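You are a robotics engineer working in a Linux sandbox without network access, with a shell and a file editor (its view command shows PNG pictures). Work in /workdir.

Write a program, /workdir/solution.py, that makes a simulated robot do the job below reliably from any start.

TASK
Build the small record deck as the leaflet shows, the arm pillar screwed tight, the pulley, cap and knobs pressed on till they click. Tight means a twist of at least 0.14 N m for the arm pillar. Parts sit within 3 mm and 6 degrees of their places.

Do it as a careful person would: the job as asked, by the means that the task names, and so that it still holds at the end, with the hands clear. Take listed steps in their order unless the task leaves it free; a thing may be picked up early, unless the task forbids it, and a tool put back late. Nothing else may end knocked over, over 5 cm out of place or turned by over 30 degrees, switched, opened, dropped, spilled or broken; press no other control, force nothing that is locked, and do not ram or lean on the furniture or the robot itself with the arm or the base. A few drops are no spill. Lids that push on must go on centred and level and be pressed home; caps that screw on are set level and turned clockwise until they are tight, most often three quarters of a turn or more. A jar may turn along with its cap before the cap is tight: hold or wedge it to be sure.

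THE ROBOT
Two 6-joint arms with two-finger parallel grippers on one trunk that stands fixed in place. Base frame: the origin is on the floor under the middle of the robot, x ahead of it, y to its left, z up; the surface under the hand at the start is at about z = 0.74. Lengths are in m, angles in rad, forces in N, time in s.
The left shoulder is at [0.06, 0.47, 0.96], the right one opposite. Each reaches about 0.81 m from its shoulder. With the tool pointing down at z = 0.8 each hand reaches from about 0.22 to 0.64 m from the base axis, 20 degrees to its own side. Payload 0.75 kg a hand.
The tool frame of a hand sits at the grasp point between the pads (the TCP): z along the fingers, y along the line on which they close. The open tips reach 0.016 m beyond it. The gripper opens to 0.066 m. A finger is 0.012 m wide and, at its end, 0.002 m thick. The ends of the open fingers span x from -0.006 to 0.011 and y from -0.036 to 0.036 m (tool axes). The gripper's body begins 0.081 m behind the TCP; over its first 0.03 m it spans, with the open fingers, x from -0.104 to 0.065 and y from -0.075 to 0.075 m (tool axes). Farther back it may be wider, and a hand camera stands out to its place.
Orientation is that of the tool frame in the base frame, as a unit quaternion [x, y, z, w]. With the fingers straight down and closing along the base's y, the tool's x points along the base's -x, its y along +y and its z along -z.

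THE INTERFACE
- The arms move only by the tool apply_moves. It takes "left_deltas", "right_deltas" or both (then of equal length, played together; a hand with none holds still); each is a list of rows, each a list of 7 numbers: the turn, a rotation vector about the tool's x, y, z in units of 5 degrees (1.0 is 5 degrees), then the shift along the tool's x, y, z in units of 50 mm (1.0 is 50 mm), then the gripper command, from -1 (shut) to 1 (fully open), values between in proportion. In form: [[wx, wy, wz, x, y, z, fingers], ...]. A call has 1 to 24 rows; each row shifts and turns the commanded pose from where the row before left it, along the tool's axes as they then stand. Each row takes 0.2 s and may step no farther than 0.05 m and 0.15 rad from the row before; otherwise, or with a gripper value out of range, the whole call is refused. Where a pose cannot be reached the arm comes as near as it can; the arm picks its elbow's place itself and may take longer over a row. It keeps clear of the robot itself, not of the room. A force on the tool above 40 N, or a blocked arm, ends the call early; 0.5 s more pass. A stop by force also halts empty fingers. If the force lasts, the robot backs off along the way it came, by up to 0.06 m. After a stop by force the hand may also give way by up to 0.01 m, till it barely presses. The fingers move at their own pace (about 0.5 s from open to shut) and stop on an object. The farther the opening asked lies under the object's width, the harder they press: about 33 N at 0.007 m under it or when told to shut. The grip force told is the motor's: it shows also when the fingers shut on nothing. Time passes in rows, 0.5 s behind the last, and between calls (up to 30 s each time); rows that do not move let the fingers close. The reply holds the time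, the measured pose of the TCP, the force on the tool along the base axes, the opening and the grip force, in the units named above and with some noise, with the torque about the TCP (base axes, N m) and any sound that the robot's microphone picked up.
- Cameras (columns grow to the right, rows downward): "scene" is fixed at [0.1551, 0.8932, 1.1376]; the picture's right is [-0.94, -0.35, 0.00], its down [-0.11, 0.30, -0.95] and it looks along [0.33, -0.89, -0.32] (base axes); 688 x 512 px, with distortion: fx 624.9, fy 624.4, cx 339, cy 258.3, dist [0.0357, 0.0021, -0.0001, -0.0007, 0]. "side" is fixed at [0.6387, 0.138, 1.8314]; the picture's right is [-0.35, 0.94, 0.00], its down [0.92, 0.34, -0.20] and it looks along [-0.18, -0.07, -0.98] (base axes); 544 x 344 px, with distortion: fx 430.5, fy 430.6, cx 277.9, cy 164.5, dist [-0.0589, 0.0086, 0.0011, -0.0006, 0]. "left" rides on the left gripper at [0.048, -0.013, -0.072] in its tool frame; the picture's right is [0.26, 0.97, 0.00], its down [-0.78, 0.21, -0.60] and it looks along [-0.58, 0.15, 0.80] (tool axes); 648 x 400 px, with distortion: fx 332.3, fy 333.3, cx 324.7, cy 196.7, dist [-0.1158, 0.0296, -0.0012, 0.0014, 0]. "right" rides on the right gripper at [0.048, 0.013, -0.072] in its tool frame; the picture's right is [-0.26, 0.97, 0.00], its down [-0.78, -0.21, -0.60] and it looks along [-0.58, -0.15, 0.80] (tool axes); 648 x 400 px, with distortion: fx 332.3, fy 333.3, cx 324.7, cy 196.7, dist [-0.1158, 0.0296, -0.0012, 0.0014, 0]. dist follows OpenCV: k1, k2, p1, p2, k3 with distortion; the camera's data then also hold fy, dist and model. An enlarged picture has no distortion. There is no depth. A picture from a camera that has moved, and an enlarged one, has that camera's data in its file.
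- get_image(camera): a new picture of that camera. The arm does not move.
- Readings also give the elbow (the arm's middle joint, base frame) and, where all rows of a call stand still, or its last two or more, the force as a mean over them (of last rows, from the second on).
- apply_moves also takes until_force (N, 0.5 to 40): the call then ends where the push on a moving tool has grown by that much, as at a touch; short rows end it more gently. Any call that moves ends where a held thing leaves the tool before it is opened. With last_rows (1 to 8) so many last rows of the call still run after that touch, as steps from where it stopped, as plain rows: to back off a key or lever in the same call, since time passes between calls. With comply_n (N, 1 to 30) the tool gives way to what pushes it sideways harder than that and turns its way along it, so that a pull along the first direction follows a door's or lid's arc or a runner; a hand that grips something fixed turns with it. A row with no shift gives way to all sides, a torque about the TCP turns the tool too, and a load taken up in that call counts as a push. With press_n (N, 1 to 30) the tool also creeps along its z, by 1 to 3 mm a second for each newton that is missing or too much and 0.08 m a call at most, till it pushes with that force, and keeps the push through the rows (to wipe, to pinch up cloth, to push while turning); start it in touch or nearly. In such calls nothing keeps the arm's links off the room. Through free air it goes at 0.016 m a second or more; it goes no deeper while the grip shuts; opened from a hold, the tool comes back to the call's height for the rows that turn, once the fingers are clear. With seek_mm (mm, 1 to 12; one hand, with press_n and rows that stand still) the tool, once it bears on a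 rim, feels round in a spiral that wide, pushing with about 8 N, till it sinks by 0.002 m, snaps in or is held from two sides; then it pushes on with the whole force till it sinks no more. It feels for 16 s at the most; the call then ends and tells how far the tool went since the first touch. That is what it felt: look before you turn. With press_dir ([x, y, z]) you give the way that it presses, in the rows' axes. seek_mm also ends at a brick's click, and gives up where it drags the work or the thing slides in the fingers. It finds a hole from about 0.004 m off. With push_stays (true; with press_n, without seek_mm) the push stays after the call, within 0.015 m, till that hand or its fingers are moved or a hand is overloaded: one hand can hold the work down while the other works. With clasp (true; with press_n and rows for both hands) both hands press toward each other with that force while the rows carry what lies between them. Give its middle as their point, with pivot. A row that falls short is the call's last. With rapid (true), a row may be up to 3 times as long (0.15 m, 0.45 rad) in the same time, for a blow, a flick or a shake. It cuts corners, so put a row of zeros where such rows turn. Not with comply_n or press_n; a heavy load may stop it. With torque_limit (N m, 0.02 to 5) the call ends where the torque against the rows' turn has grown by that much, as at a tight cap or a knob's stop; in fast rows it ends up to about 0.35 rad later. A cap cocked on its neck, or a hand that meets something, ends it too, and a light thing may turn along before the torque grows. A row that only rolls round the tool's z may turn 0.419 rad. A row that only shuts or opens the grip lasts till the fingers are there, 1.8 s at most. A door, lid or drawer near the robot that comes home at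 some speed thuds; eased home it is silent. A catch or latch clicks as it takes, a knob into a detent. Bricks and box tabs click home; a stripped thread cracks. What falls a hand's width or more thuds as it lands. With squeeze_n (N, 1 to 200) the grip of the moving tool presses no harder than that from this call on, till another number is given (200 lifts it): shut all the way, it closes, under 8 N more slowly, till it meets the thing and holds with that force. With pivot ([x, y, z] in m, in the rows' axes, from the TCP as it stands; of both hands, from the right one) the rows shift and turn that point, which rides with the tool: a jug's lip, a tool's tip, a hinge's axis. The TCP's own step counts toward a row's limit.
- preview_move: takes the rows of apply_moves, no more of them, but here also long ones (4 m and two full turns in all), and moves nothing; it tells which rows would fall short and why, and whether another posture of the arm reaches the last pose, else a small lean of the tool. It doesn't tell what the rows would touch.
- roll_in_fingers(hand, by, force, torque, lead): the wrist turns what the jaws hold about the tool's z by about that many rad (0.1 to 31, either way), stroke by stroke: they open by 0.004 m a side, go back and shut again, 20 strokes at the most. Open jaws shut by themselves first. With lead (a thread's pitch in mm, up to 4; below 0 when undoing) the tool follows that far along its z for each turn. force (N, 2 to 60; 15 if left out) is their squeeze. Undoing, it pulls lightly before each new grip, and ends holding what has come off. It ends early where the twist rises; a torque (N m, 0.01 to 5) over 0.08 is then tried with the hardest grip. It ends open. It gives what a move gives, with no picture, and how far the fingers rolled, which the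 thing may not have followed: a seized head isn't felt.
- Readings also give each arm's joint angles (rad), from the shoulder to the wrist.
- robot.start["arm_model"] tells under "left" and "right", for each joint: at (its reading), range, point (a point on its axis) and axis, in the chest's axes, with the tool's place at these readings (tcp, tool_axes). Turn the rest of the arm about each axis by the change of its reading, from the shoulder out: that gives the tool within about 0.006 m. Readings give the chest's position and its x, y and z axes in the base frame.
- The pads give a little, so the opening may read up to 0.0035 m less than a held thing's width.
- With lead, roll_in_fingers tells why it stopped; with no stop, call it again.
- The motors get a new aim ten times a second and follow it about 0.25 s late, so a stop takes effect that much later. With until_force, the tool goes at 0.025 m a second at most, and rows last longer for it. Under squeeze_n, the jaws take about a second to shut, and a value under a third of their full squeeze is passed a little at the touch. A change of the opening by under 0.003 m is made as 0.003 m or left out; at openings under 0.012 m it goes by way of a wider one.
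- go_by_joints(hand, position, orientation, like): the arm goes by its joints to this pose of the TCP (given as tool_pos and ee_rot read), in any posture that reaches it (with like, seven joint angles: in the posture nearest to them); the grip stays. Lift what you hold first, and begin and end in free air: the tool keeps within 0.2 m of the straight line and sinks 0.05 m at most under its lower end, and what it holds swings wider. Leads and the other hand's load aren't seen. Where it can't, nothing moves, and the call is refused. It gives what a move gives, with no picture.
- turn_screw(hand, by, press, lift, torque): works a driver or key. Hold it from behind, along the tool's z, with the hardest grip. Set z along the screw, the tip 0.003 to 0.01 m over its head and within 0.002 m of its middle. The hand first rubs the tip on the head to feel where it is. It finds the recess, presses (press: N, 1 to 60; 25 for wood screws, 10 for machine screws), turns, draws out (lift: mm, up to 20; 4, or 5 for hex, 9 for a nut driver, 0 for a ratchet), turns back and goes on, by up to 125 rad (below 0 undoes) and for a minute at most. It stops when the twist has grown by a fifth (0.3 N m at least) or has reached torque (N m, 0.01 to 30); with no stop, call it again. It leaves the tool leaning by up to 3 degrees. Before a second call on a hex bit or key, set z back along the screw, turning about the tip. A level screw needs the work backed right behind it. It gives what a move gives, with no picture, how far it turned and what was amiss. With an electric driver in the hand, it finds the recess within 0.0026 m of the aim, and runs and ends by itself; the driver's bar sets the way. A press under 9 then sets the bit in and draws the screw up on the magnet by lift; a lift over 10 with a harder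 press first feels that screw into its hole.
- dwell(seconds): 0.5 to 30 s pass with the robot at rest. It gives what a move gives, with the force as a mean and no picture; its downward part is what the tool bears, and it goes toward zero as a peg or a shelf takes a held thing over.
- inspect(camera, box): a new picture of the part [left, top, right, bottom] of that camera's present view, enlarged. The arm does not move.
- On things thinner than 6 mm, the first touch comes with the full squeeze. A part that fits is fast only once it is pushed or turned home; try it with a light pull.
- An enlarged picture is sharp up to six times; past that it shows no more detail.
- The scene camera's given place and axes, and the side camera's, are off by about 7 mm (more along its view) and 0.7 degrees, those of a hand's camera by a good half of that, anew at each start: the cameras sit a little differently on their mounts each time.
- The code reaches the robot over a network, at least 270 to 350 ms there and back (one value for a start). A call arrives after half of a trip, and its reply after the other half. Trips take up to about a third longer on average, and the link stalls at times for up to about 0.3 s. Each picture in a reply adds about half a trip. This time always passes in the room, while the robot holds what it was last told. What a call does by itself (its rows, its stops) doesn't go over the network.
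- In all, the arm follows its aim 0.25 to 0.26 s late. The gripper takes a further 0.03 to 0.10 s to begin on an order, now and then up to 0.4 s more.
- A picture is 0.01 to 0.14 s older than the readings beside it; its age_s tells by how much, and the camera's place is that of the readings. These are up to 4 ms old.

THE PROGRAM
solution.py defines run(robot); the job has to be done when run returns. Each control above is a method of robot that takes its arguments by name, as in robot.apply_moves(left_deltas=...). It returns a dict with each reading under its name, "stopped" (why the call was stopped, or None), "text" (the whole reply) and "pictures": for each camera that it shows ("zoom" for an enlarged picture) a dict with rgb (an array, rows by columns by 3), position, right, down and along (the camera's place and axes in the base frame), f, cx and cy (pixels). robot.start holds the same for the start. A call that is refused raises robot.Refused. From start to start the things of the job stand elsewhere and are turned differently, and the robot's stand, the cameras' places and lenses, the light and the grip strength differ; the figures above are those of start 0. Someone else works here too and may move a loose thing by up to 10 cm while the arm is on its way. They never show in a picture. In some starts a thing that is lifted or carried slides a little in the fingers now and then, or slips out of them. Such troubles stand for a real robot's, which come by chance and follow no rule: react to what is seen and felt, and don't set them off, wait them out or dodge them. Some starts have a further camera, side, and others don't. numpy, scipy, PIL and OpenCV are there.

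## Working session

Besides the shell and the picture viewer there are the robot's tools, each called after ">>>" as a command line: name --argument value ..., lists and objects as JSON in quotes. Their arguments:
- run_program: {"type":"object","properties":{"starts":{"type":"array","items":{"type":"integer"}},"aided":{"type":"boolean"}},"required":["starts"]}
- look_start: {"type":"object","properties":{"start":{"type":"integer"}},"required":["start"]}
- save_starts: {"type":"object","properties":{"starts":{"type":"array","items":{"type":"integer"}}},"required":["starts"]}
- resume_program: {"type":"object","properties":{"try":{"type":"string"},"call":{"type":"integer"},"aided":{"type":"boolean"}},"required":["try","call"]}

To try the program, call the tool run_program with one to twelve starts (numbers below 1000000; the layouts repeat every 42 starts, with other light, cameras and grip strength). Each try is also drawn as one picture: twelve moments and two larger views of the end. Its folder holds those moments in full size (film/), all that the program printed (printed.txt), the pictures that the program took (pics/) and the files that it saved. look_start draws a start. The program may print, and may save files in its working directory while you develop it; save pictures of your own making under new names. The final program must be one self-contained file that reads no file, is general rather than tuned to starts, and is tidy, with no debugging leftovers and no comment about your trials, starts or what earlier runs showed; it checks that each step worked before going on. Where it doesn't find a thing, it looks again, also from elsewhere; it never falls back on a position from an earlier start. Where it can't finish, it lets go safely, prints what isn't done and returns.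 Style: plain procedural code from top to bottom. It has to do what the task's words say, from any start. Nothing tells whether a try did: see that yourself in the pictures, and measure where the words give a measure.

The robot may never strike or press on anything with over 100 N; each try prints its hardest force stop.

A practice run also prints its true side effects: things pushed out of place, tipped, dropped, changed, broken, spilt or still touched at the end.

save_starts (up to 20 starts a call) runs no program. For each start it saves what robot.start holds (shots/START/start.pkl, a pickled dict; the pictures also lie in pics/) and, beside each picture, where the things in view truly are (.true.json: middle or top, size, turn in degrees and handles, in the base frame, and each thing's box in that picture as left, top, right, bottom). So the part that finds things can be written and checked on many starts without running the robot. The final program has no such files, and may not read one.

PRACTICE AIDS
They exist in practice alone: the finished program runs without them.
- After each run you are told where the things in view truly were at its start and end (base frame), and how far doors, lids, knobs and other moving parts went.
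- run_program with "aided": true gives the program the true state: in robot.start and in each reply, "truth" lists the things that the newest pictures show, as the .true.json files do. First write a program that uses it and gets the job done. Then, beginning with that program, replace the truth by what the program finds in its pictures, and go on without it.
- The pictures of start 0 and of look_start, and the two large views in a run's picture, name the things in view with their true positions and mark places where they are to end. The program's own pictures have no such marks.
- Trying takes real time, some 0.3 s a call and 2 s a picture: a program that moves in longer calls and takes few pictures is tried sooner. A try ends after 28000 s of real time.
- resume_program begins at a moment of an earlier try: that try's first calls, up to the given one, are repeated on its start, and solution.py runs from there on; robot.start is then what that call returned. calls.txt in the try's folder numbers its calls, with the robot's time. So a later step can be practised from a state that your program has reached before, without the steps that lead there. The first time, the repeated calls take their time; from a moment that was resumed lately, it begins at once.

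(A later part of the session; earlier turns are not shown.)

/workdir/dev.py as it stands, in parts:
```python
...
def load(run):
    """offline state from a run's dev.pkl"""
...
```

>>> run_program --starts '[2,4,8,17]' --aided true

```text
start 2: the program ran to its end; ended at 505 s after 218 calls; force stops 0; side effects: rd platter is still touched; picture: runs/016_start2/film.png
truly, at the start (base frame, m): deck plinth middle [0.394, -0.169, 0.776], turned -89.0 degrees; idler wheel middle [0.298, 0.26, 0.753], turned -125.0 degrees; platter spindle middle [0.416, 0.086, 0.785], turned 61.0 degrees; deck platter middle [0.449, 0.242, 0.767], turned -102.0 degrees; record weight middle [0.581, -0.352, 0.758], turned -27.0 degrees; arm rest middle [0.38, -0.475, 0.776], turned -90.0 degrees; tone arm middle [0.463, -0.335, 0.77], turned -90.0 degrees; counterweight middle [0.5, -0.478, 0.762], turned 101.0 degrees; headshell middle [0.441, -0.375, 0.76], turned -21.0 degrees; motor pulley middle [0.294, 0.024, 0.757], turned -70.0 degrees; arm pillar middle [0.431, -0.48, 0.763], turned 81.0 degrees; pivot cap middle [0.481, -0.404, 0.757], turned 40.0 degrees; deck knob middle [0.596, -0.455, 0.752], turned 70.0 degrees; deck knob middle [0.324, -0.465, 0.758], turned -76.0 degrees; record deck parts board middle [0.425, -0.14, 0.756], turned -90.0 degrees; record deck leaflet middle [0.764, -0.088, 0.873], turned -88.0 degrees
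truly, at the end (base frame, m): deck plinth middle [0.332, -0.203, 0.777], turned -75.0 degrees; idler wheel middle [0.361, -0.127, 0.796], turned 102.0 degrees; platter spindle middle [0.333, -0.175, 0.799], turned 93.0 degrees; deck platter middle [0.401, -0.143, 0.843], turned 145.0 degrees; record weight middle [0.581, -0.352, 0.758], turned -27.0 degrees; arm rest middle [0.38, -0.475, 0.776], turned -90.0 degrees; tone arm middle [0.463, -0.335, 0.77], turned -89.0 degrees; counterweight middle [0.5, -0.478, 0.762], turned 101.0 degrees; headshell middle [0.441, -0.375, 0.76], turned -21.0 degrees; motor pulley middle [0.332, -0.124, 0.794], turned -47.0 degrees; arm pillar middle [0.434, -0.48, 0.763], turned -7.0 degrees; pivot cap middle [0.481, -0.404, 0.757], turned 40.0 degrees; deck knob middle [0.596, -0.455, 0.752], turned 70.0 degrees; deck knob middle [0.324, -0.465, 0.758], turned -76.0 degrees; record deck parts board middle [0.425, -0.14, 0.756], turned -90.0 degrees; record deck leaflet middle [0.764, -0.088, 0.873], turned -88.0 degrees
solution.py:391: RuntimeWarning: divide by zero encountered in divide
  fraction = 0.5 * (before - after) / np.where(peak, before - 2 * here + after, -1)
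platter: it is not seen between the fingers
platter: the plinth is not where it was
platter: the plinth is not where it was
platter: the plinth is not where it was
FAILED platter

start 4: the program ran to its end; ended at 590 s after 263 calls; force stops 0; side effects: rd platter is still touched; picture: runs/016_start4/film.png
truly, at the start (base frame, m): deck plinth middle [0.518, -0.048, 0.776], turned -91.0 degrees; idler wheel middle [0.406, 0.253, 0.756], turned 3.0 degrees; platter spindle middle [0.404, 0.323, 0.785], turned -160.0 degrees; deck platter middle [0.595, 0.273, 0.767], turned 16.0 degrees; record weight middle [0.663, -0.377, 0.758], turned -119.0 degrees; arm rest middle [0.48, -0.383, 0.776], turned -91.0 degrees; tone arm middle [0.565, -0.243, 0.77], turned -91.0 degrees; counterweight middle [0.374, -0.355, 0.762], turned 90.0 degrees; headshell middle [0.41, -0.256, 0.76], turned -122.0 degrees; motor pulley middle [0.38, 0.159, 0.757], turned 51.0 degrees; arm pillar middle [0.545, -0.383, 0.774], turned -91.0 degrees; pivot cap middle [0.455, -0.343, 0.757], turned 135.0 degrees; deck knob middle [0.431, -0.212, 0.758], turned -173.0 degrees; deck knob middle [0.685, -0.316, 0.758], turned 166.0 degrees; record deck parts board middle [0.528, -0.048, 0.756], turned -91.0 degrees
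truly, at the end (base frame, m): deck plinth middle [0.518, -0.048, 0.776], turned -90.0 degrees; idler wheel middle [0.567, 0.017, 0.795], turned 53.0 degrees; platter spindle middle [0.526, -0.023, 0.799], turned -96.0 degrees; deck platter middle [0.525, -0.022, 0.857], turned 27.0 degrees; record weight middle [0.663, -0.377, 0.758], turned -119.0 degrees; arm rest middle [0.48, -0.383, 0.776], turned -91.0 degrees; tone arm middle [0.565, -0.243, 0.77], turned -91.0 degrees; counterweight middle [0.375, -0.355, 0.762], turned 90.0 degrees; headshell middle [0.41, -0.256, 0.76], turned -122.0 degrees; motor pulley middle [0.541, 0.027, 0.795], turned -46.0 degrees; arm pillar middle [0.545, -0.383, 0.774], turned -91.0 degrees; pivot cap middle [0.455, -0.343, 0.757], turned 135.0 degrees; deck knob middle [0.431, -0.212, 0.758], turned -173.0 degrees; deck knob middle [0.685, -0.316, 0.758], turned 166.0 degrees; record deck parts board middle [0.528, -0.048, 0.756], turned -91.0 degrees; record deck leaflet middle [0.862, -0.069, 0.873], turned -90.0 degrees
motor pulley: it has not clicked
platter: the plinth is not where it was
platter: the plinth is not where it was
platter: the plinth is not where it was
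platter: the plinth is not where it was
FAILED platter

start 8: the program ran to its end; ended at 505 s after 224 calls; force stops 0; side effects: rd platter is still touched; picture: runs/016_start8/film.png
truly, at the start (base frame, m): deck plinth middle [0.455, -0.085, 0.776], turned -90.0 degrees; idler wheel middle [0.306, 0.137, 0.756], turned -93.0 degrees; platter spindle middle [0.425, 0.304, 0.785], turned -178.0 degrees; deck platter middle [0.545, 0.22, 0.767], turned -176.0 degrees; record weight middle [0.511, -0.389, 0.758], turned -72.0 degrees; arm rest middle [0.42, -0.42, 0.776], turned -90.0 degrees; tone arm middle [0.503, -0.28, 0.77], turned -90.0 degrees; counterweight middle [0.618, -0.389, 0.762], turned 101.0 degrees; headshell middle [0.529, -0.316, 0.76], turned 88.0 degrees; motor pulley middle [0.587, 0.097, 0.757], turned -88.0 degrees; arm pillar middle [0.323, -0.421, 0.763], turned -47.0 degrees; pivot cap middle [0.353, -0.328, 0.757], turned 5.0 degrees; deck knob middle [0.328, -0.045, 0.758], turned 117.0 degrees; deck knob middle [0.318, -0.374, 0.758], turned -169.0 degrees; record deck parts board middle [0.465, -0.085, 0.756], turned -90.0 degrees
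truly, at the end (base frame, m): deck plinth middle [0.455, -0.086, 0.776], turned -90.0 degrees; idler wheel middle [0.504, -0.02, 0.795], turned -173.0 degrees; platter spindle middle [0.463, -0.061, 0.799], turned -157.0 degrees; deck platter middle [0.461, -0.058, 0.855], turned 124.0 degrees; record weight middle [0.511, -0.389, 0.758], turned -72.0 degrees; arm rest middle [0.42, -0.42, 0.776], turned -90.0 degrees; tone arm middle [0.503, -0.28, 0.77], turned -90.0 degrees; counterweight middle [0.618, -0.389, 0.762], turned 101.0 degrees; headshell middle [0.529, -0.316, 0.76], turned 88.0 degrees; motor pulley middle [0.477, -0.01, 0.795], turned -101.0 degrees; arm pillar middle [0.325, -0.419, 0.763], turned 39.0 degrees; pivot cap middle [0.353, -0.328, 0.757], turned 5.0 degrees; deck knob middle [0.328, -0.045, 0.758], turned 117.0 degrees; deck knob middle [0.318, -0.374, 0.758], turned -169.0 degrees; record deck parts board middle [0.465, -0.085, 0.756], turned -90.0 degrees; record deck leaflet middle [0.77, -0.139, 0.873], turned -94.0 degrees
platter: the plinth is not where it was
platter: the plinth is not where it was
platter: the plinth is not where it was
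platter: the plinth is not where it was
FAILED platter

start 17: the program ran to its end; ended at 406 s after 177 calls; force stops 0; side effects: none; picture: runs/016_start17/film.png
truly, at the start (base frame, m): deck plinth middle [0.465, 0.01, 0.776], turned -90.0 degrees; idler wheel middle [0.356, 0.235, 0.756], turned 169.0 degrees; platter spindle middle [0.357, 0.408, 0.775], turned 135.0 degrees; deck platter middle [0.505, 0.337, 0.767], turned 98.0 degrees; record weight middle [0.614, -0.267, 0.758], turned -31.0 degrees; arm rest middle [0.43, -0.325, 0.776], turned -90.0 degrees; tone arm middle [0.513, -0.185, 0.77], turned -90.0 degrees; counterweight middle [0.513, -0.32, 0.762], turned 40.0 degrees; headshell middle [0.316, -0.325, 0.76], turned -161.0 degrees; motor pulley middle [0.32, 0.016, 0.757], turned 56.0 degrees; arm pillar middle [0.397, -0.268, 0.763], turned 64.0 degrees; pivot cap middle [0.456, -0.242, 0.757], turned 64.0 degrees; deck knob middle [0.318, -0.144, 0.758], turned 17.0 degrees; deck knob middle [0.316, -0.281, 0.758], turned -47.0 degrees; record deck parts board middle [0.475, 0.01, 0.756], turned -90.0 degrees
truly, at the end (base frame, m): deck plinth middle [0.466, 0.01, 0.776], turned -90.0 degrees; idler wheel middle [0.356, 0.235, 0.756], turned 169.0 degrees; platter spindle middle [0.357, 0.408, 0.775], turned 135.0 degrees; deck platter middle [0.505, 0.337, 0.767], turned 98.0 degrees; record weight middle [0.614, -0.267, 0.758], turned -31.0 degrees; arm rest middle [0.43, -0.325, 0.776], turned -90.0 degrees; tone arm middle [0.513, -0.185, 0.77], turned -90.0 degrees; counterweight middle [0.513, -0.32, 0.762], turned 40.0 degrees; headshell middle [0.317, -0.325, 0.76], turned -161.0 degrees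; motor pulley middle [0.488, 0.085, 0.796], turned 68.0 degrees; arm pillar middle [0.399, -0.27, 0.763], turned -25.0 degrees; pivot cap middle [0.456, -0.242, 0.757], turned 64.0 degrees; deck knob middle [0.318, -0.144, 0.758], turned 17.0 degrees; deck knob middle [0.316, -0.281, 0.758], turned -47.0 degrees; record deck parts board middle [0.475, 0.01, 0.756], turned -90.0 degrees; record deck leaflet middle [0.806, 0.116, 0.873], turned -95.0 degrees
motor pulley: it has not clicked
motor pulley: it has not clicked
motor pulley: it has not clicked
motor pulley: it has not clicked
FAILED motor pulley
```

```bash
cd /workdir; cut -c1-170 runs/016_start4/log.txt
```

```text
  73  196 survey 35
  73  311 pulley 0.40 idler 0.68 spindle 0.61 platter 0.70 rest 0.41 pillar 0.62 arm 0.57 cap 0.65 headshell 0.61 counterweight 0.63 weight 0.73 knob 0.53 knob 0.50
  74  330 CHECKPOINT 0pulley 74
  79  342 #1 examine pulley merit 0.68 edge 0.75 n 332 at [374.98 162.99 760.49] axis [ 0.01 -0.    1.  ] 
  79  342 #2 plan pulley  ('left', 25, np.float64(0.23), np.float64(0.29))
  81  346 #3 measure pulley merit 0.73 edge 0.79 n 208 moved [-0.   -0.6   0.02 -0.18 -0.35  0.  ] 
  82  348 #4 close plinth  [ 1.19 -0.55  0.26  3.32]
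  83  349 #5 close plinth  [-0.58  0.5  -0.06  2.9 ]
  84  353 #6 closed pulley  [12.9   0.13  0.76  0.9 ]
  86  358 #7 measure pulley merit 0.72 edge 0.80 n 202 moved [-0.51 -0.52 -0.18 -0.03  0.11 -0.02] 
  88  367 #8 measure pulley merit 0.55 edge 0.80 n 201 moved [-0.06  0.04  0.22 -0.19 -0.21 -0.  ] 
  89  368 #9 plinth plinth merit 0.00 edge 0.76 n 242 moved [-0.52 -0.34  0.05  0.05  0.14  0.09] 
  91  371 #10 plinth plinth merit 0.00 edge 0.67 n 209 moved [-0.71 -0.3  -0.5   0.07 -0.08  0.01] 
  91  372 #11 measure pulley merit 0.44 edge 0.77 n 74 moved [ 0.16 -0.11 -0.13 -0.19 -0.29  0.  ] 
  91  372 #12 close plinth  [ 2.31 -2.86  0.    1.2 ]
  92  373 #13 close plinth  [0.77 1.66 0.   0.55]
  93  375 #14 close plinth  [0.37 1.57 0.   1.05]
  94  376 #15 close plinth  [ 0.17 -0.38 -0.   -0.83]
  95  378 #16 slide pulley  [ 6.67  8.16 -0.15  0.13 -0.   -5.2   5.4   2.3 ]
  96  382 #17 slide pulley  [ 3.17  3.41 -0.5   0.28 -0.    2.5  -1.5   2.  ]
  97  387 #18 slide pulley  [-2.83  0.69 -0.69  0.37 -0.   -4.2   3.4   4.4 ]
  98  392 #19 slide pulley  [-3.    0.66 -1.22  0.82 -0.   -1.3  -0.8   5.9 ]
 102  398 #20 plinth plinth merit 0.00 edge 0.65 n 213 moved [ 0.22 -0.4  -0.    0.1   0.07  0.14] 
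 103  399 #21 measure pulley merit 0.56 edge 0.87 n 200 moved [ 0.1   0.32  1.14 -0.19 -0.16 -0.  ] 
 103  399 #22 seated pulley  [-75.82  21.9    2.64]
 103  399 #23 error pulley  [1.14 0.33 0.25]
 105  402 #24 close plinth  [-0.16  0.18  0.    3.5 ]
 106  403 #25 press pulley  [ 1.8  -0.5   2.    0.22 -0.35 -0.71]
 107  407 #26 press pulley  [ 0.5   0.4   5.9   1.21 -1.57 -1.49]
 108  412 #27 press pulley  [-0.3   1.3  10.4   2.88 -3.2  -1.8 ]
 109  416 #28 press pulley  [-1.6   2.7  16.1   4.86 -4.92 -2.41]
 110  421 #29 press pulley  [ 0.5   0.5  21.2   5.92 -5.94 -2.81]
 111  427 #30 press pulley  [ 7.1  -6.2  15.8   7.42 -8.07 -7.63]
 112  432 #31 press pulley  [ -2.     2.3   17.7    9.49 -10.28 -10.87]
 113  438 #32 press pulley  [  1.9   -2.    17.8   10.83 -11.69 -13.74]
 114  443 #33 press pulley  [ -5.3    4.7   21.7   11.21 -12.61 -14.69]
 115  449 #34 SETBACK pulley  it has not clicked
 118  453 #35 plinth plinth merit 0.00 edge 0.68 n 215 moved [0.1  0.1  0.04 0.11 0.08 0.14] 
 119  454 #36 measure pulley merit 0.56 edge 0.87 n 200 moved [-0.11  0.2   1.   -0.24 -0.2  -0.  ] 
 119  454 #37 seated pulley  [-75.7   21.69   2.5 ]
 119  454 #38 error pulley  [1.   0.23 0.32]
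 121  457 #39 close plinth  [-0.9  -0.87  0.    2.49]
 122  459 #40 press pulley  [-0.4   0.4   3.5   0.59  1.79 -1.02]
 123  464 #41 press pulley  [-2.5   1.8   7.4   2.34  0.57 -1.31]
 124  469 #42 press pulley  [ 1.6  -2.2  16.2   4.13 -0.94 -2.34]
 125  474 #43 press pulley  [-0.9  -0.1  16.2   5.39 -1.94 -2.71]
 126  480 #44 press pulley  [-2.3   2.   18.4   6.66 -3.15 -2.7 ]
 127  486 #45 press pulley  [ 9.5  -8.6  14.1   9.1  -4.71 -7.27]
 128  491   ! apply_moves None heard: snap
 128  491 #46 press pulley  [ -5.8    5.7   19.5   11.34  -6.69 -10.6 ]
 131  500 #47 plinth plinth merit 0.00 edge 0.62 n 302 moved [-0.62 -0.15 -0.07  0.01  0.19 -0.  ] 
 132  501 #48 measure pulley merit 0.60 edge 0.89 n 199 moved [ 0.09  0.14 -0.13 -0.2  -0.18 -0.  ] 
 132  501 #49 seated pulley  [-75.64  21.89   1.37]
 132  501 #50 error pulley  [-0.13  0.17  0.27]
 133  502 CHECKPOINT 1idler 133
 137  508 #51 examine idler merit 0.82 edge 0.88 n 749 at [400.67 256.82 758.56] axis [-0.01  0.    1.  ] 
 137  524 #52 plan idler  ('left', 0, np.float64(0.27), np.float64(1.86))
 139  539 #53 measure idler merit 0.76 edge 0.86 n 455 moved [-0.06 -0.18  0.08  0.02  0.33 -0.  ] 
 140  540 #54 close plinth  [ 1.95 -2.26  0.01  1.4 ]
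 141  541 #55 close plinth  [-0.53  1.85 -0.01  1.48]
 142  543 #56 close plinth  [-0.49 -0.73  0.    3.2 ]
 143  546 #57 closed idler  [38.8  -0.39 -0.78  1.2 ]
 145  551 #58 measure idler merit 0.76 edge 0.85 n 516 moved [ 0.3  -0.59  0.08  0.22 -0.28  0.08] 
 147  558 #59 measure idler merit 0.66 edge 0.75 n 515 moved [-0.01  0.07  0.05  0.01  0.03 -0.02] 
 149  563 #60 down idler  [-1.21  0.61  0.18  2.4  -2.9   7.9 ]
 155  573 #61 examine idler merit 0.80 edge 0.83 n 718 at [441.95  37.61 796.08] axis [-0.01  0.    1.  ] 
 155  574 #62 plan idler  ('left', 32, np.float64(0.35), np.float64(0.45))
 157  579 #63 measure idler merit 0.76 edge 0.86 n 450 moved [-0.6  -1.3  -0.42 -0.39  0.34 -0.  ] 
 158  581 #64 close plinth  [-0.05 -0.42  0.26  3.56]
 159  581 #65 close plinth  [ 0.51 -0.25  0.21  1.61]
 160  583 #66 close plinth  [ 0.62  0.19 -0.05  4.43]
 161  583 #67 close plinth  [-0.21  0.41 -0.28  2.39]
 162  585 #68 closed idler  [38.8   0.52 -0.13  0.39]
 164  588 #69 measure idler merit 0.79 edge 0.89 n 521 moved [-0.08  0.16 -0.33  0.12 -0.16 -0.04] 
 166  594 #70 measure idler merit 0.77 edge 0.91 n 520 moved [ 0.01 -0.05  0.04 -0.06  0.02 -0.01] 
 167  596 #71 plinth plinth merit 0.00 edge 0.65 n 187 moved [-0.11  0.19 -0.16 -0.01  0.13  0.07] 
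 169  599 #72 plinth plinth merit 0.00 edge 0.75 n 201 moved [ 0.06 -0.21 -0.06 -0.03  0.04 -0.01] 
 169  599 #73 measure idler merit 0.78 edge 0.89 n 223 moved [ 0.06 -0.01 -0.13  0.   -0.    0.01] 
 169  599 #74 close plinth  [ 1.84 -1.87  0.    2.59]
 170  601 #75 close plinth  [-0.04 -0.27  0.    1.23]
 171  603 #76 slide idler  [10.5  11.24  0.14 -0.01 -0.   -7.1   7.6   1.5 ]
 172  607 #77 slide idler  [ 7.    6.96 -0.28  0.54 -0.   -8.2   6.8   1.  ]
 173  609 #78 slide idler  [ 0.96  2.53 -0.49  0.38  0.    2.6  -1.8   1.2 ]
 174  611 #79 slide idler  [-3.   -0.5  -0.87  1.01 -0.    2.3  -0.4  11.7 ]
 178  618 #80 plinth plinth merit 0.00 edge 0.84 n 204 moved [ 0.19  0.01  0.18 -0.01 -0.02  0.  ] 
 179  620 #81 measure idler merit 0.75 edge 0.88 n 422 moved [ 0.15 -0.27  0.32 -0.12 -0.26  0.  ] 
 179  620 #82 seated idler  [-65.73  48.35   3.32]
 179  620 #83 error idler  [0.32 0.31 0.29]
 180  621 CHECKPOINT 2spindle 180
 184  628 #84 examine spindle merit 0.69 edge 0.80 n 524 at [397.   327.7  787.91] axis [-0.  0.  1.] 
 184  629 #85 plan spindle  ('left', 32, np.float64(0.25), np.float64(0.37))
 186  634 #86 measure spindle merit 0.67 edge 0.79 n 252 moved [ 1.   -0.57 -0.25  0.2  -0.26  0.  ] 
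 187  635 #87 close plinth  [-0.17  0.33  0.01  3.89]
 188  636 #88 close plinth  [-0.95  0.37 -0.41  2.54]
 189  638 #89 close plinth  [-2.82  1.23 -1.16  3.76]
 190  638 #90 close plinth  [-1.    0.69 -0.33  1.99]
 191  639 #91 close plinth  [ 0.39  0.69  0.43 -0.07]
 192  642 #92 closed spindle  [26.9  -0.84  0.36 -2.07]
 194  648 #93 measure spindle merit 0.68 edge 0.78 n 262 moved [-0.83  0.08  0.2   0.48  1.11 -0.12] 
 197  675 #94 measure spindle merit 0.58 edge 0.68 n 259 moved [-0.14  0.09  0.17 -0.   -0.15  0.14] 
 200  686 #95 down spindle  [ 0.47 -1.46  0.85 -1.1   2.7   5.6 ]
 208  709 #96 examine spindle merit 0.60 edge 0.75 n 479 at [476.11   4.16 803.91] axis [-1.   -0.06  0.01] 
 208  709 #97 plan spindle  ('right', 32, np.float64(0.31), np.float64(0.4))
 210  716 #98 measure spindle merit 0.54 edge 0.63 n 250 moved [ 0.82 -0.39 -0.53  0.02 -0.8  -0.78] 
 211  718 #99 close plinth  [-0.3   0.59 -0.35  3.1 ]
 212  719 #100 close plinth  [-0.47 -0.27 -0.85  3.84]
 213  720 #101 close plinth  [ 0.2  -0.65  0.16  2.09]
 214  723 #102 closed spindle  [26.9   0.32  0.62  0.1 ]
 216  728 #103 measure spindle merit 0.57 edge 0.67 n 263 moved [-0.97 -0.05 -0.39 -0.01  0.34 -0.04] 
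 219  739 #104 measure spindle merit 0.65 edge 0.79 n 258 moved [ 0.06  0.16 -0.15  0.16 -0.2   0.03] 
 220  741 #105 plinth plinth merit 0.00 edge 0.85 n 171 moved [ 0.25  0.06 -0.3  -0.09 -0.05 -0.05] 
 222  744 #106 plinth plinth merit 0.00 edge 0.66 n 158 moved [ 0.   -0.09 -0.06 -0.07 -0.1  -0.02] 
 222  744 #107 measure spindle merit 0.61 edge 0.75 n 217 moved [-0.03 -0.09  0.07 -0.04 -0.01 -0.01] 
 222  744 #108 close plinth  [1.81 0.64 0.   3.95]
 223  745 #109 close plinth  [ 0.74 -0.36  0.    2.07]
 224  747 #110 close plinth  [-0.36  0.02 -0.    1.27]
 225  749 #111 slide spindle  [21.5  23.17 -0.4   0.06 -0.   -6.5  -4.8   3.3 ]
 226  752 #112 slide spindle  [18.   23.54 -2.33 -1.84  0.   -0.1   1.    8.8 ]
 227  768   ! apply_moves stopped in row 4 (right hand): it sank and bears again, or is held from two sides; the commanded pose is now the measured one the right tool wen
 227  768 #113 seek spindle  (array([ 1.47, -0.99, -0.86,  0.  ]), array([-4.6, -3.1,  4.1]), ['chest axes: [[1.0, 0.0, 0.0002], [0.0, 1.0, 0.0], [-0.0002, 0.0, 1.0]]', '
 231  779 #114 plinth plinth merit 0.00 edge 0.72 n 191 moved [-0.05  0.22 -0.2  -0.02 -0.08 -0.08] 
 232  780 #115 measure spindle merit 0.62 edge 0.77 n 237 moved [ 0.06  0.22  2.2   0.28 -0.55 -0.01] 
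 232  780 #116 seated spindle  [-25.22   8.06 -21.8 ]
 232  780 #117 error spindle  [2.2  0.22 0.62]
 233  782 CHECKPOINT 3platter 233
 238  793 #118 examine platter merit 0.73 edge 0.72 n 1239 at [588.56 281.   769.55] axis [-0. -0.  1.] 
 238  793 #119 plan platter  ('left', 32, np.float64(0.23), np.float64(0.32))
 240  797 #120 measure platter merit 0.68 edge 0.79 n 327 moved [ 0.19 -2.   -0.5  -0.44 -0.   -0.  ] 
 241  799 #121 close plinth  [-0.58  0.37 -0.38  4.28]
 242  800 #122 close plinth  [-0.86  0.48 -0.53  2.94]
 243  801 #123 close plinth  [-0.41 -0.18 -0.03  4.15]
 244  802 #124 close plinth  [ 0.58 -0.17  0.27  2.15]
 245  807 #125 closed platter  [36.4  -0.52  0.42  0.15]
 247  816 #126 measure platter merit 0.70 edge 0.85 n 259 moved [ 0.06 -0.36  0.47 -0.44 -0.32 -0.07] 
 249  825 #127 measure platter merit 0.70 edge 0.84 n 259 moved [-0.07  0.05 -0.03 -0.02  0.04  0.  ] 
 250  826 #128 plinth plinth merit 0.00 edge 0.39 n 6 moved [-0.01 -0.12  0.07 -0.03  0.01  0.02] 
 250  826 #129 SETBACK platter  the plinth is not where it was
 253  832 #130 measure platter merit 0.70 edge 0.86 n 258 moved [ 0.05 -0.02  0.09 -0.03 -0.03  0.01] 
 254  834 #131 plinth plinth merit 0.00 edge 0.71 n 4 moved [-0.   -0.05  0.03 -0.01  0.    0.01] 
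 254  834 #132 SETBACK platter  the plinth is not where it was
 257  840 #133 measure platter merit 0.70 edge 0.85 n 259 moved [ 0.01 -0.01 -0.03  0.01 -0.    0.  ] 
 258  842 #134 plinth plinth merit 0.00 edge 0.76 n 9 moved [-0.01 -0.24  0.15 -0.06  0.02  0.03] 
 258  842 #135 SETBACK platter  the plinth is not where it was
 261  848 #136 measure platter merit 0.71 edge 0.86 n 258 moved [ 0.02  0.    0.05 -0.01 -0.04 -0.  ] 
 262  849 #137 plinth plinth merit 0.00 edge 0.66 n 6 moved [-0.01 -0.2   0.11 -0.05  0.02  0.02] 
 262  849 #138 SETBACK platter  the plinth is not where it was
```

```bash
cd /workdir; cut -c1-170 runs/016_start17/log.txt | grep -v " close "
```

```text
  75  207 survey 36
  75  317 pulley 0.65 idler 0.78 spindle 0.32 platter 0.71 rest 0.48 pillar 0.25 arm 0.59 cap 0.70 headshell 0.19 counterweight 0.27 weight 0.68 knob 0.58 knob 0.55
  76  335 CHECKPOINT 0pulley 76
  81  348 #1 examine pulley merit 0.04 edge 0.17 n 264 at [309.2    6.73 756.29] axis [ 0.95 -0.06  0.3 ] 
  83  353 #2 plinth plinth merit 0.00 edge 0.80 n 295 moved [ 0.23 -0.36  0.58 -0.13 -0.09 -0.01] 
  86  362 #3 plinth plinth merit 0.00 edge 0.78 n 265 moved [-0.08  0.4   0.64  0.09 -0.11  0.05] 
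  88  365 #4 plinth plinth merit 0.00 edge 0.77 n 297 moved [ 0.28  0.17  0.63  0.02 -0.13 -0.01] 
  92  374 #5 examine pulley merit 0.69 edge 0.75 n 328 at [332.66 -33.18 760.25] axis [ 0.   -0.01  1.  ] 
  92  375 #6 plan pulley  ('left', 10, np.float64(0.19), np.float64(0.2))
  96  385 #7 measure pulley merit 0.68 edge 0.77 n 164 moved [ 0.15 -0.23  0.31 -0.45 -0.    0.  ] 
 102  394 #13 closed pulley  [12.8  -0.26 -0.02 -2.91]
 104  400 #14 measure pulley merit 0.60 edge 0.75 n 211 moved [ 0.06  0.32  0.05  0.39 -0.02 -0.06] 
 106  406 #15 measure pulley merit 0.46 edge 0.74 n 212 moved [-0.01 -0.17 -0.13 -0.05  0.06  0.03] 
 107  408 #16 plinth plinth merit 0.00 edge 0.84 n 188 moved [-0.2  -0.27  0.06  0.01  0.12  0.02] 
 109  411 #17 plinth plinth merit 0.00 edge 0.82 n 186 moved [-0.26 -0.03 -0.04  0.02  0.11 -0.02] 
 109  412 #18 measure pulley merit 0.49 edge 0.75 n 83 moved [ 0.06 -0.21 -0.24 -0.23 -0.13  0.03] 
 112  417 #22 slide pulley  [ 7.    7.18 -0.66 -0.41  0.   -8.5   6.2   5.  ]
 113  422 #23 slide pulley  [ 3.5   0.91 -0.51 -0.45  0.   -7.1   6.4   0.8 ]
 114  427 #24 slide pulley  [-3.   -0.42 -1.2   0.45  0.   -0.7   0.   14.1 ]
 118  434 #25 plinth plinth merit 0.00 edge 0.76 n 231 moved [ 0.19 -0.28 -0.05  0.08  0.1   0.16] 
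 119  435 #26 measure pulley merit 0.57 edge 0.89 n 202 moved [ 0.19  0.21  0.97 -0.18 -0.07 -0.  ] 
 119  435 #27 seated pulley  [-75.71  21.99   2.47]
 119  435 #28 error pulley  [0.97 0.29 0.2 ]
 122  439 #30 press pulley  [ 2.4  -1.2   3.7   0.16 -0.92 -0.77]
 123  442 #31 press pulley  [-2.3   1.5   7.9   0.85 -1.74 -1.69]
 124  447 #32 press pulley  [-2.7   3.2  14.    3.24 -3.67 -2.43]
 125  452 #33 press pulley  [ 0.4  -0.7  20.5   5.01 -5.39 -2.97]
 126  457 #34 press pulley  [  4.2   -4.    12.3    6.48  -8.04 -11.58]
 127  462 #35 press pulley  [ -0.6    1.1   14.     7.87  -9.17 -16.69]
 128  467 #36 press pulley  [  1.7   -0.7   21.9    9.16 -10.18 -18.8 ]
 129  472 #37 press pulley  [-12.3   10.1   25.6    9.16 -10.29 -18.9 ]
 130  477 #38 press pulley  [ -2.9    3.9   39.7   10.34 -11.21 -19.32]
 131  482 #39 SETBACK pulley  it has not clicked
 134  486 #40 plinth plinth merit 0.00 edge 0.84 n 224 moved [-0.6  -0.09  0.13  0.04 -0.21 -0.23] 
 135  487 #41 measure pulley merit 0.57 edge 0.89 n 200 moved [-0.2   0.54  0.94 -0.08  0.22  0.  ] 
 135  487 #42 seated pulley  [-76.04  21.6    2.44]
 135  487 #43 error pulley  [0.94 0.57 0.24]
 139  493 #46 press pulley  [-2.1   1.8   3.3  -1.43  0.5  -1.62]
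 140  498 #47 press pulley  [-1.9   2.5  10.7   0.17 -1.03 -1.76]
 141  504 #48 press pulley  [ 1.1  -1.6  20.4   2.15 -3.26 -2.42]
 142  510 #49 press pulley  [-2.2   2.5  24.9   2.13 -3.27 -2.54]
 143  515 #50 press pulley  [-1.7   4.4  31.    2.11 -3.29 -2.67]
 144  519 #51 press pulley  [ 2.    1.   29.8   1.89 -3.12 -2.6 ]
 145  523 #52 press pulley  [-1.7   1.7  34.    1.88 -3.22 -2.71]
 146  527 #53 SETBACK pulley  it has not clicked
 149  531 #54 plinth plinth merit 0.00 edge 0.86 n 224 moved [ 0.09 -0.34  0.23 -0.02 -0.15 -0.12] 
 150  532 #55 measure pulley merit 0.57 edge 0.88 n 201 moved [-0.25  0.43  0.95 -0.07  0.19  0.  ] 
 150  532 #56 seated pulley  [-75.93  21.55   2.45]
 150  532 #57 error pulley  [0.95 0.49 0.2 ]
 153  536 #59 press pulley  [ 2.6  -1.7   2.7  -0.76 -1.06  0.05]
 154  539 #60 press pulley  [ 0.2   0.   10.4   0.41 -1.97 -1.96]
 155  544 #61 press pulley  [-4.7   4.4  13.4   1.53 -3.51 -2.4 ]
 156  549 #62 press pulley  [ 1.9  -0.4  21.5   2.7  -4.74 -2.65]
 157  554 #63 press pulley  [-5.3   5.9  31.    2.9  -4.94 -2.85]
 158  558 #64 press pulley  [-2.    3.1  32.7   2.68 -4.86 -2.89]
 159  562 #65 press pulley  [-3.4   3.3  34.6   2.77 -4.96 -2.9 ]
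 160  566 #66 SETBACK pulley  it has not clicked
 163  570 #67 plinth plinth merit 0.00 edge 0.73 n 217 moved [ 0.49 -0.27 -0.14  0.09  0.1   0.27] 
 164  571 #68 measure pulley merit 0.57 edge 0.89 n 201 moved [ 0.01  0.54  0.93 -0.2  -0.05 -0.  ] 
 164  571 #69 seated pulley  [-76.04  21.81   2.43]
 164  571 #70 error pulley  [0.93 0.54 0.21]
 168  576 #73 press pulley  [ 2.4  -2.2   4.3   0.62 -0.   -1.44]
 169  581 #74 press pulley  [-2.2   1.9   9.3   1.22 -0.81 -1.95]
 170  587 #75 press pulley  [ 1.9  -2.   18.6   2.29 -1.62 -2.29]
 171  592 #76 press pulley  [-3.1   3.3  25.8   2.38 -1.73 -2.41]
 172  597 #77 press pulley  [-4.7   3.7  30.4   2.37 -1.76 -2.53]
 173  602 #78 press pulley  [-2.5   0.5  32.9   2.24 -1.58 -2.48]
 174  607 #79 press pulley  [ 0.9  -1.7  31.1   2.03 -1.51 -2.51]
 175  611 #80 press pulley  [-0.4  -0.4  33.1   2.01 -1.5  -2.61]
 176  616 #81 SETBACK pulley  it has not clicked
```

```bash
cd /workdir; cat exp/j1.py | head -40; python3 - <<'E'
import pickle
d=pickle.load(open('runs/016_start4/dev.pkl','rb'))
for i in (226,):
    print(d['calls'][i][1]); print(d['calls'][i][2]['text'][:900])
print([ (t['name'],t['centre'],t.get('size')) for t in d['calls'][-1][2]['truth']])
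E
```

```text
from dev import *
np.set_printoptions(precision=1,suppress=True,linewidth=220)
def replay(run):
    d,_=load(run); start=pickle.load(open('/workdir/shots/%s/start.pkl'%run.split('start')[1],'rb')); take_reading(start)
    cmd={a.name:chain(a,a.q-USUAL_LAG-FRICTION_BAND/2)[0] for a in S.arms}; out=[]
    for i,(name,k,r) in enumerate(d['calls'],1):
        if name!='apply_moves': continue
        a=S.arms['right_deltas' in k]
        for row in np.array(k[a.name+'_deltas']): cmd[a.name]=cmd[a.name]@frame(row[3:6]*0.05,rot(row[:3]*5*DEG))
        take_reading(r); tool,axes,pts=chain(a,a.q); J=np.c_[np.cross(axes,tool[:3,3]-pts),axes]
        out.append((i,a.name,a.q,joints_for(a,cmd[a.name]),J@np.r_[r[a.name+'_ft_force'],r[a.name+'_moment']],r['t']))
    return out
if __name__=='__main__':
    out=replay(sys.argv[1]); last={}
    for i,n,q,aim,tau,t in out:
        if int(sys.argv[2])<=i<=int(sys.argv[3]) and n in last: print(i,n[0],'daim',(aim-last[n][1])*1000,'dq',(q-last[n][0])*1000,'strain',(q-aim)*1000,'tau',tau.round(2).tolist())
        last[n]=(q,aim)
    import itertools
    ims=[]
    for n in('left','right'):
        X=np.array([np.r_[(q-aim)*1000,tau] for i,m,q,aim,tau,t in out if m==n and i<112])
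        for j in range(6):
            im=np.full((300,300,3),255,np.uint8); x=X[:,j]-np.median(X[:,j]); sx=130/np.abs(x).max(); sy=130/np.abs(X[:,6+j]).max()
            for a,b in zip(x,X[:,6+j]): cv2.circle(im,(int(150+a*sx),int(150-b*sy)),2,(255,0,0),-1)
            cv2.putText(im,'j%d +-%.1fmrad +-%.2fNm'%(j,130/sx,130/sy),(2,15),0,.5,(0,0,0)); ims.append(im)
    mont(ims,'tmp/a.png',6,300)
{'right_deltas': [[0.0, 0.0, 0.0, 0.0, 0.0, 0.0, -1.0], [0.0, 0.0, 0.0, 0.0, 0.0, 0.0, -1.0], [0.0, 0.0, 0.0, 0.0, 0.0, 0.0, -1.0], [0.0, 0.0, 0.0, 0.0, 0.0, 0.0, -1.0]], 'press_n': 9, 'seek_mm': 4, 'press_dir': [0.5226053735616564, 0.0003878891021222922, 0.8525746143690451]}
t: 522.7
left_tool_pos: [0.3355, 0.4693, 1.1462]
left_ee_rot: [-0.005, 0.985, 0.007, 0.171]
left_ft_force: [-0.9, -0.3, -1.1]
left_mean force: [-0.61, 0.15, -0.08]
left_moment: [0.01, -0.08, 0.0]
left_finger_gap: 0.0398
left_grip_force: 0.0
left_joint angles: [0.019, -0.464, 0.0, 1.766, -0.023, 1.496, 0.026]
left_elbow: [-0.0209, 0.472, 1.2549]
right_tool_pos: [0.5245, -0.0248, 0.8064]
right_ee_rot: [-0.338, 0.9, 0.089, 0.262]
right_ft_force: [-4.6, -3.1, 4.1]
right_mean force: [-0.95, 0.52, 6.6]
right_moment: [0.07, -0.11, 0.03]
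right_finger_gap: 0.0269
right_grip_force: 33.0
right_joint angles: [0.778, 0.873, 0.0, 1.154, -0.094, 0.56, 0.126]
right_elbow: [0.2512, -0.282, 1.1069]
right joints allow a turn about the tool's z of: [2.967, -3.142]
the right tool went since the first touch: [-0.0021, -0.0021, -0.0219]
chest position: [-0.0001, 0.0, 0.9601]
chest axes: [[1.0, 0.0, 0.0002], [0
[('deck plinth', [0.518, -0.048, 0.776], [0.28, 0.2, 0.052]), ('idler wheel', [0.567, 0.017, 0.795], [0.04, 0.04, 0.012]), ('platter spindle', [0.526, -0.023, 0.799], [0.028, 0.028, 0.07]), ('deck platter', [0.525, -0.022, 0.857], [0.17, 0.17, 0.034]), ('record weight', [0.663, -0.377, 0.758], [0.04, 0.04, 0.016]), ('arm rest', [0.48, -0.383, 0.776], [0.018, 0.012, 0.05]), ('tone arm', [0.565, -0.243, 0.77], [0.022, 0.154, 0.016]), ('counterweight', [0.375, -0.355, 0.762], [0.024, 0.018, 0.024]), ('headshell', [0.41, -0.256, 0.76], [0.016, 0.03, 0.021]), ('motor pulley', [0.541, 0.027, 0.795], [0.014, 0.014, 0.015]), ('arm pillar', [0.545, -0.383, 0.774], [0.026, 0.026, 0.049]), ('pivot cap', [0.455, -0.343, 0.757], [0.019, 0.019, 0.014]), ('deck knob', [0.431, -0.212, 0.758], [0.022, 0.022, 0.016]), ('deck knob', [0.685, -0.316, 0.758], [0.022, 0.022, 0.016]), ('record deck parts board', [0.528, -0.048, 0.756], [0.78, 0.32, 0.032]), ('record deck leaflet', [0.862, -0.069, 0.873], [0.42, 0.193, 0.265])]
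```

```bash
cd /workdir; ./py exp/j1.py 016_start17 108 160 | sed 's/  */ /g' | cut -c1-200
```

```text
Traceback (most recent call last):
  File "/workdir/exp/j1.py", line 14, in <module>
    out=replay(sys.argv[1]); last={}
  File "/workdir/exp/j1.py", line 4, in replay
    d,_=load(run); start=pickle.load(open('/workdir/shots/%s/start.pkl'%run.split('start')[1],'rb')); take_reading(start)
                                                                                                      ~~~~~~~~~~~~^^^^^^^
  File "lib", line 698, in take_reading
AttributeError: 'types.SimpleNamespace' object has no attribute 'clicks'
```

View /workdir/tmp/a.png

```text
The path /workdir/tmp/a.png does not exist. Please provide a valid path.
```

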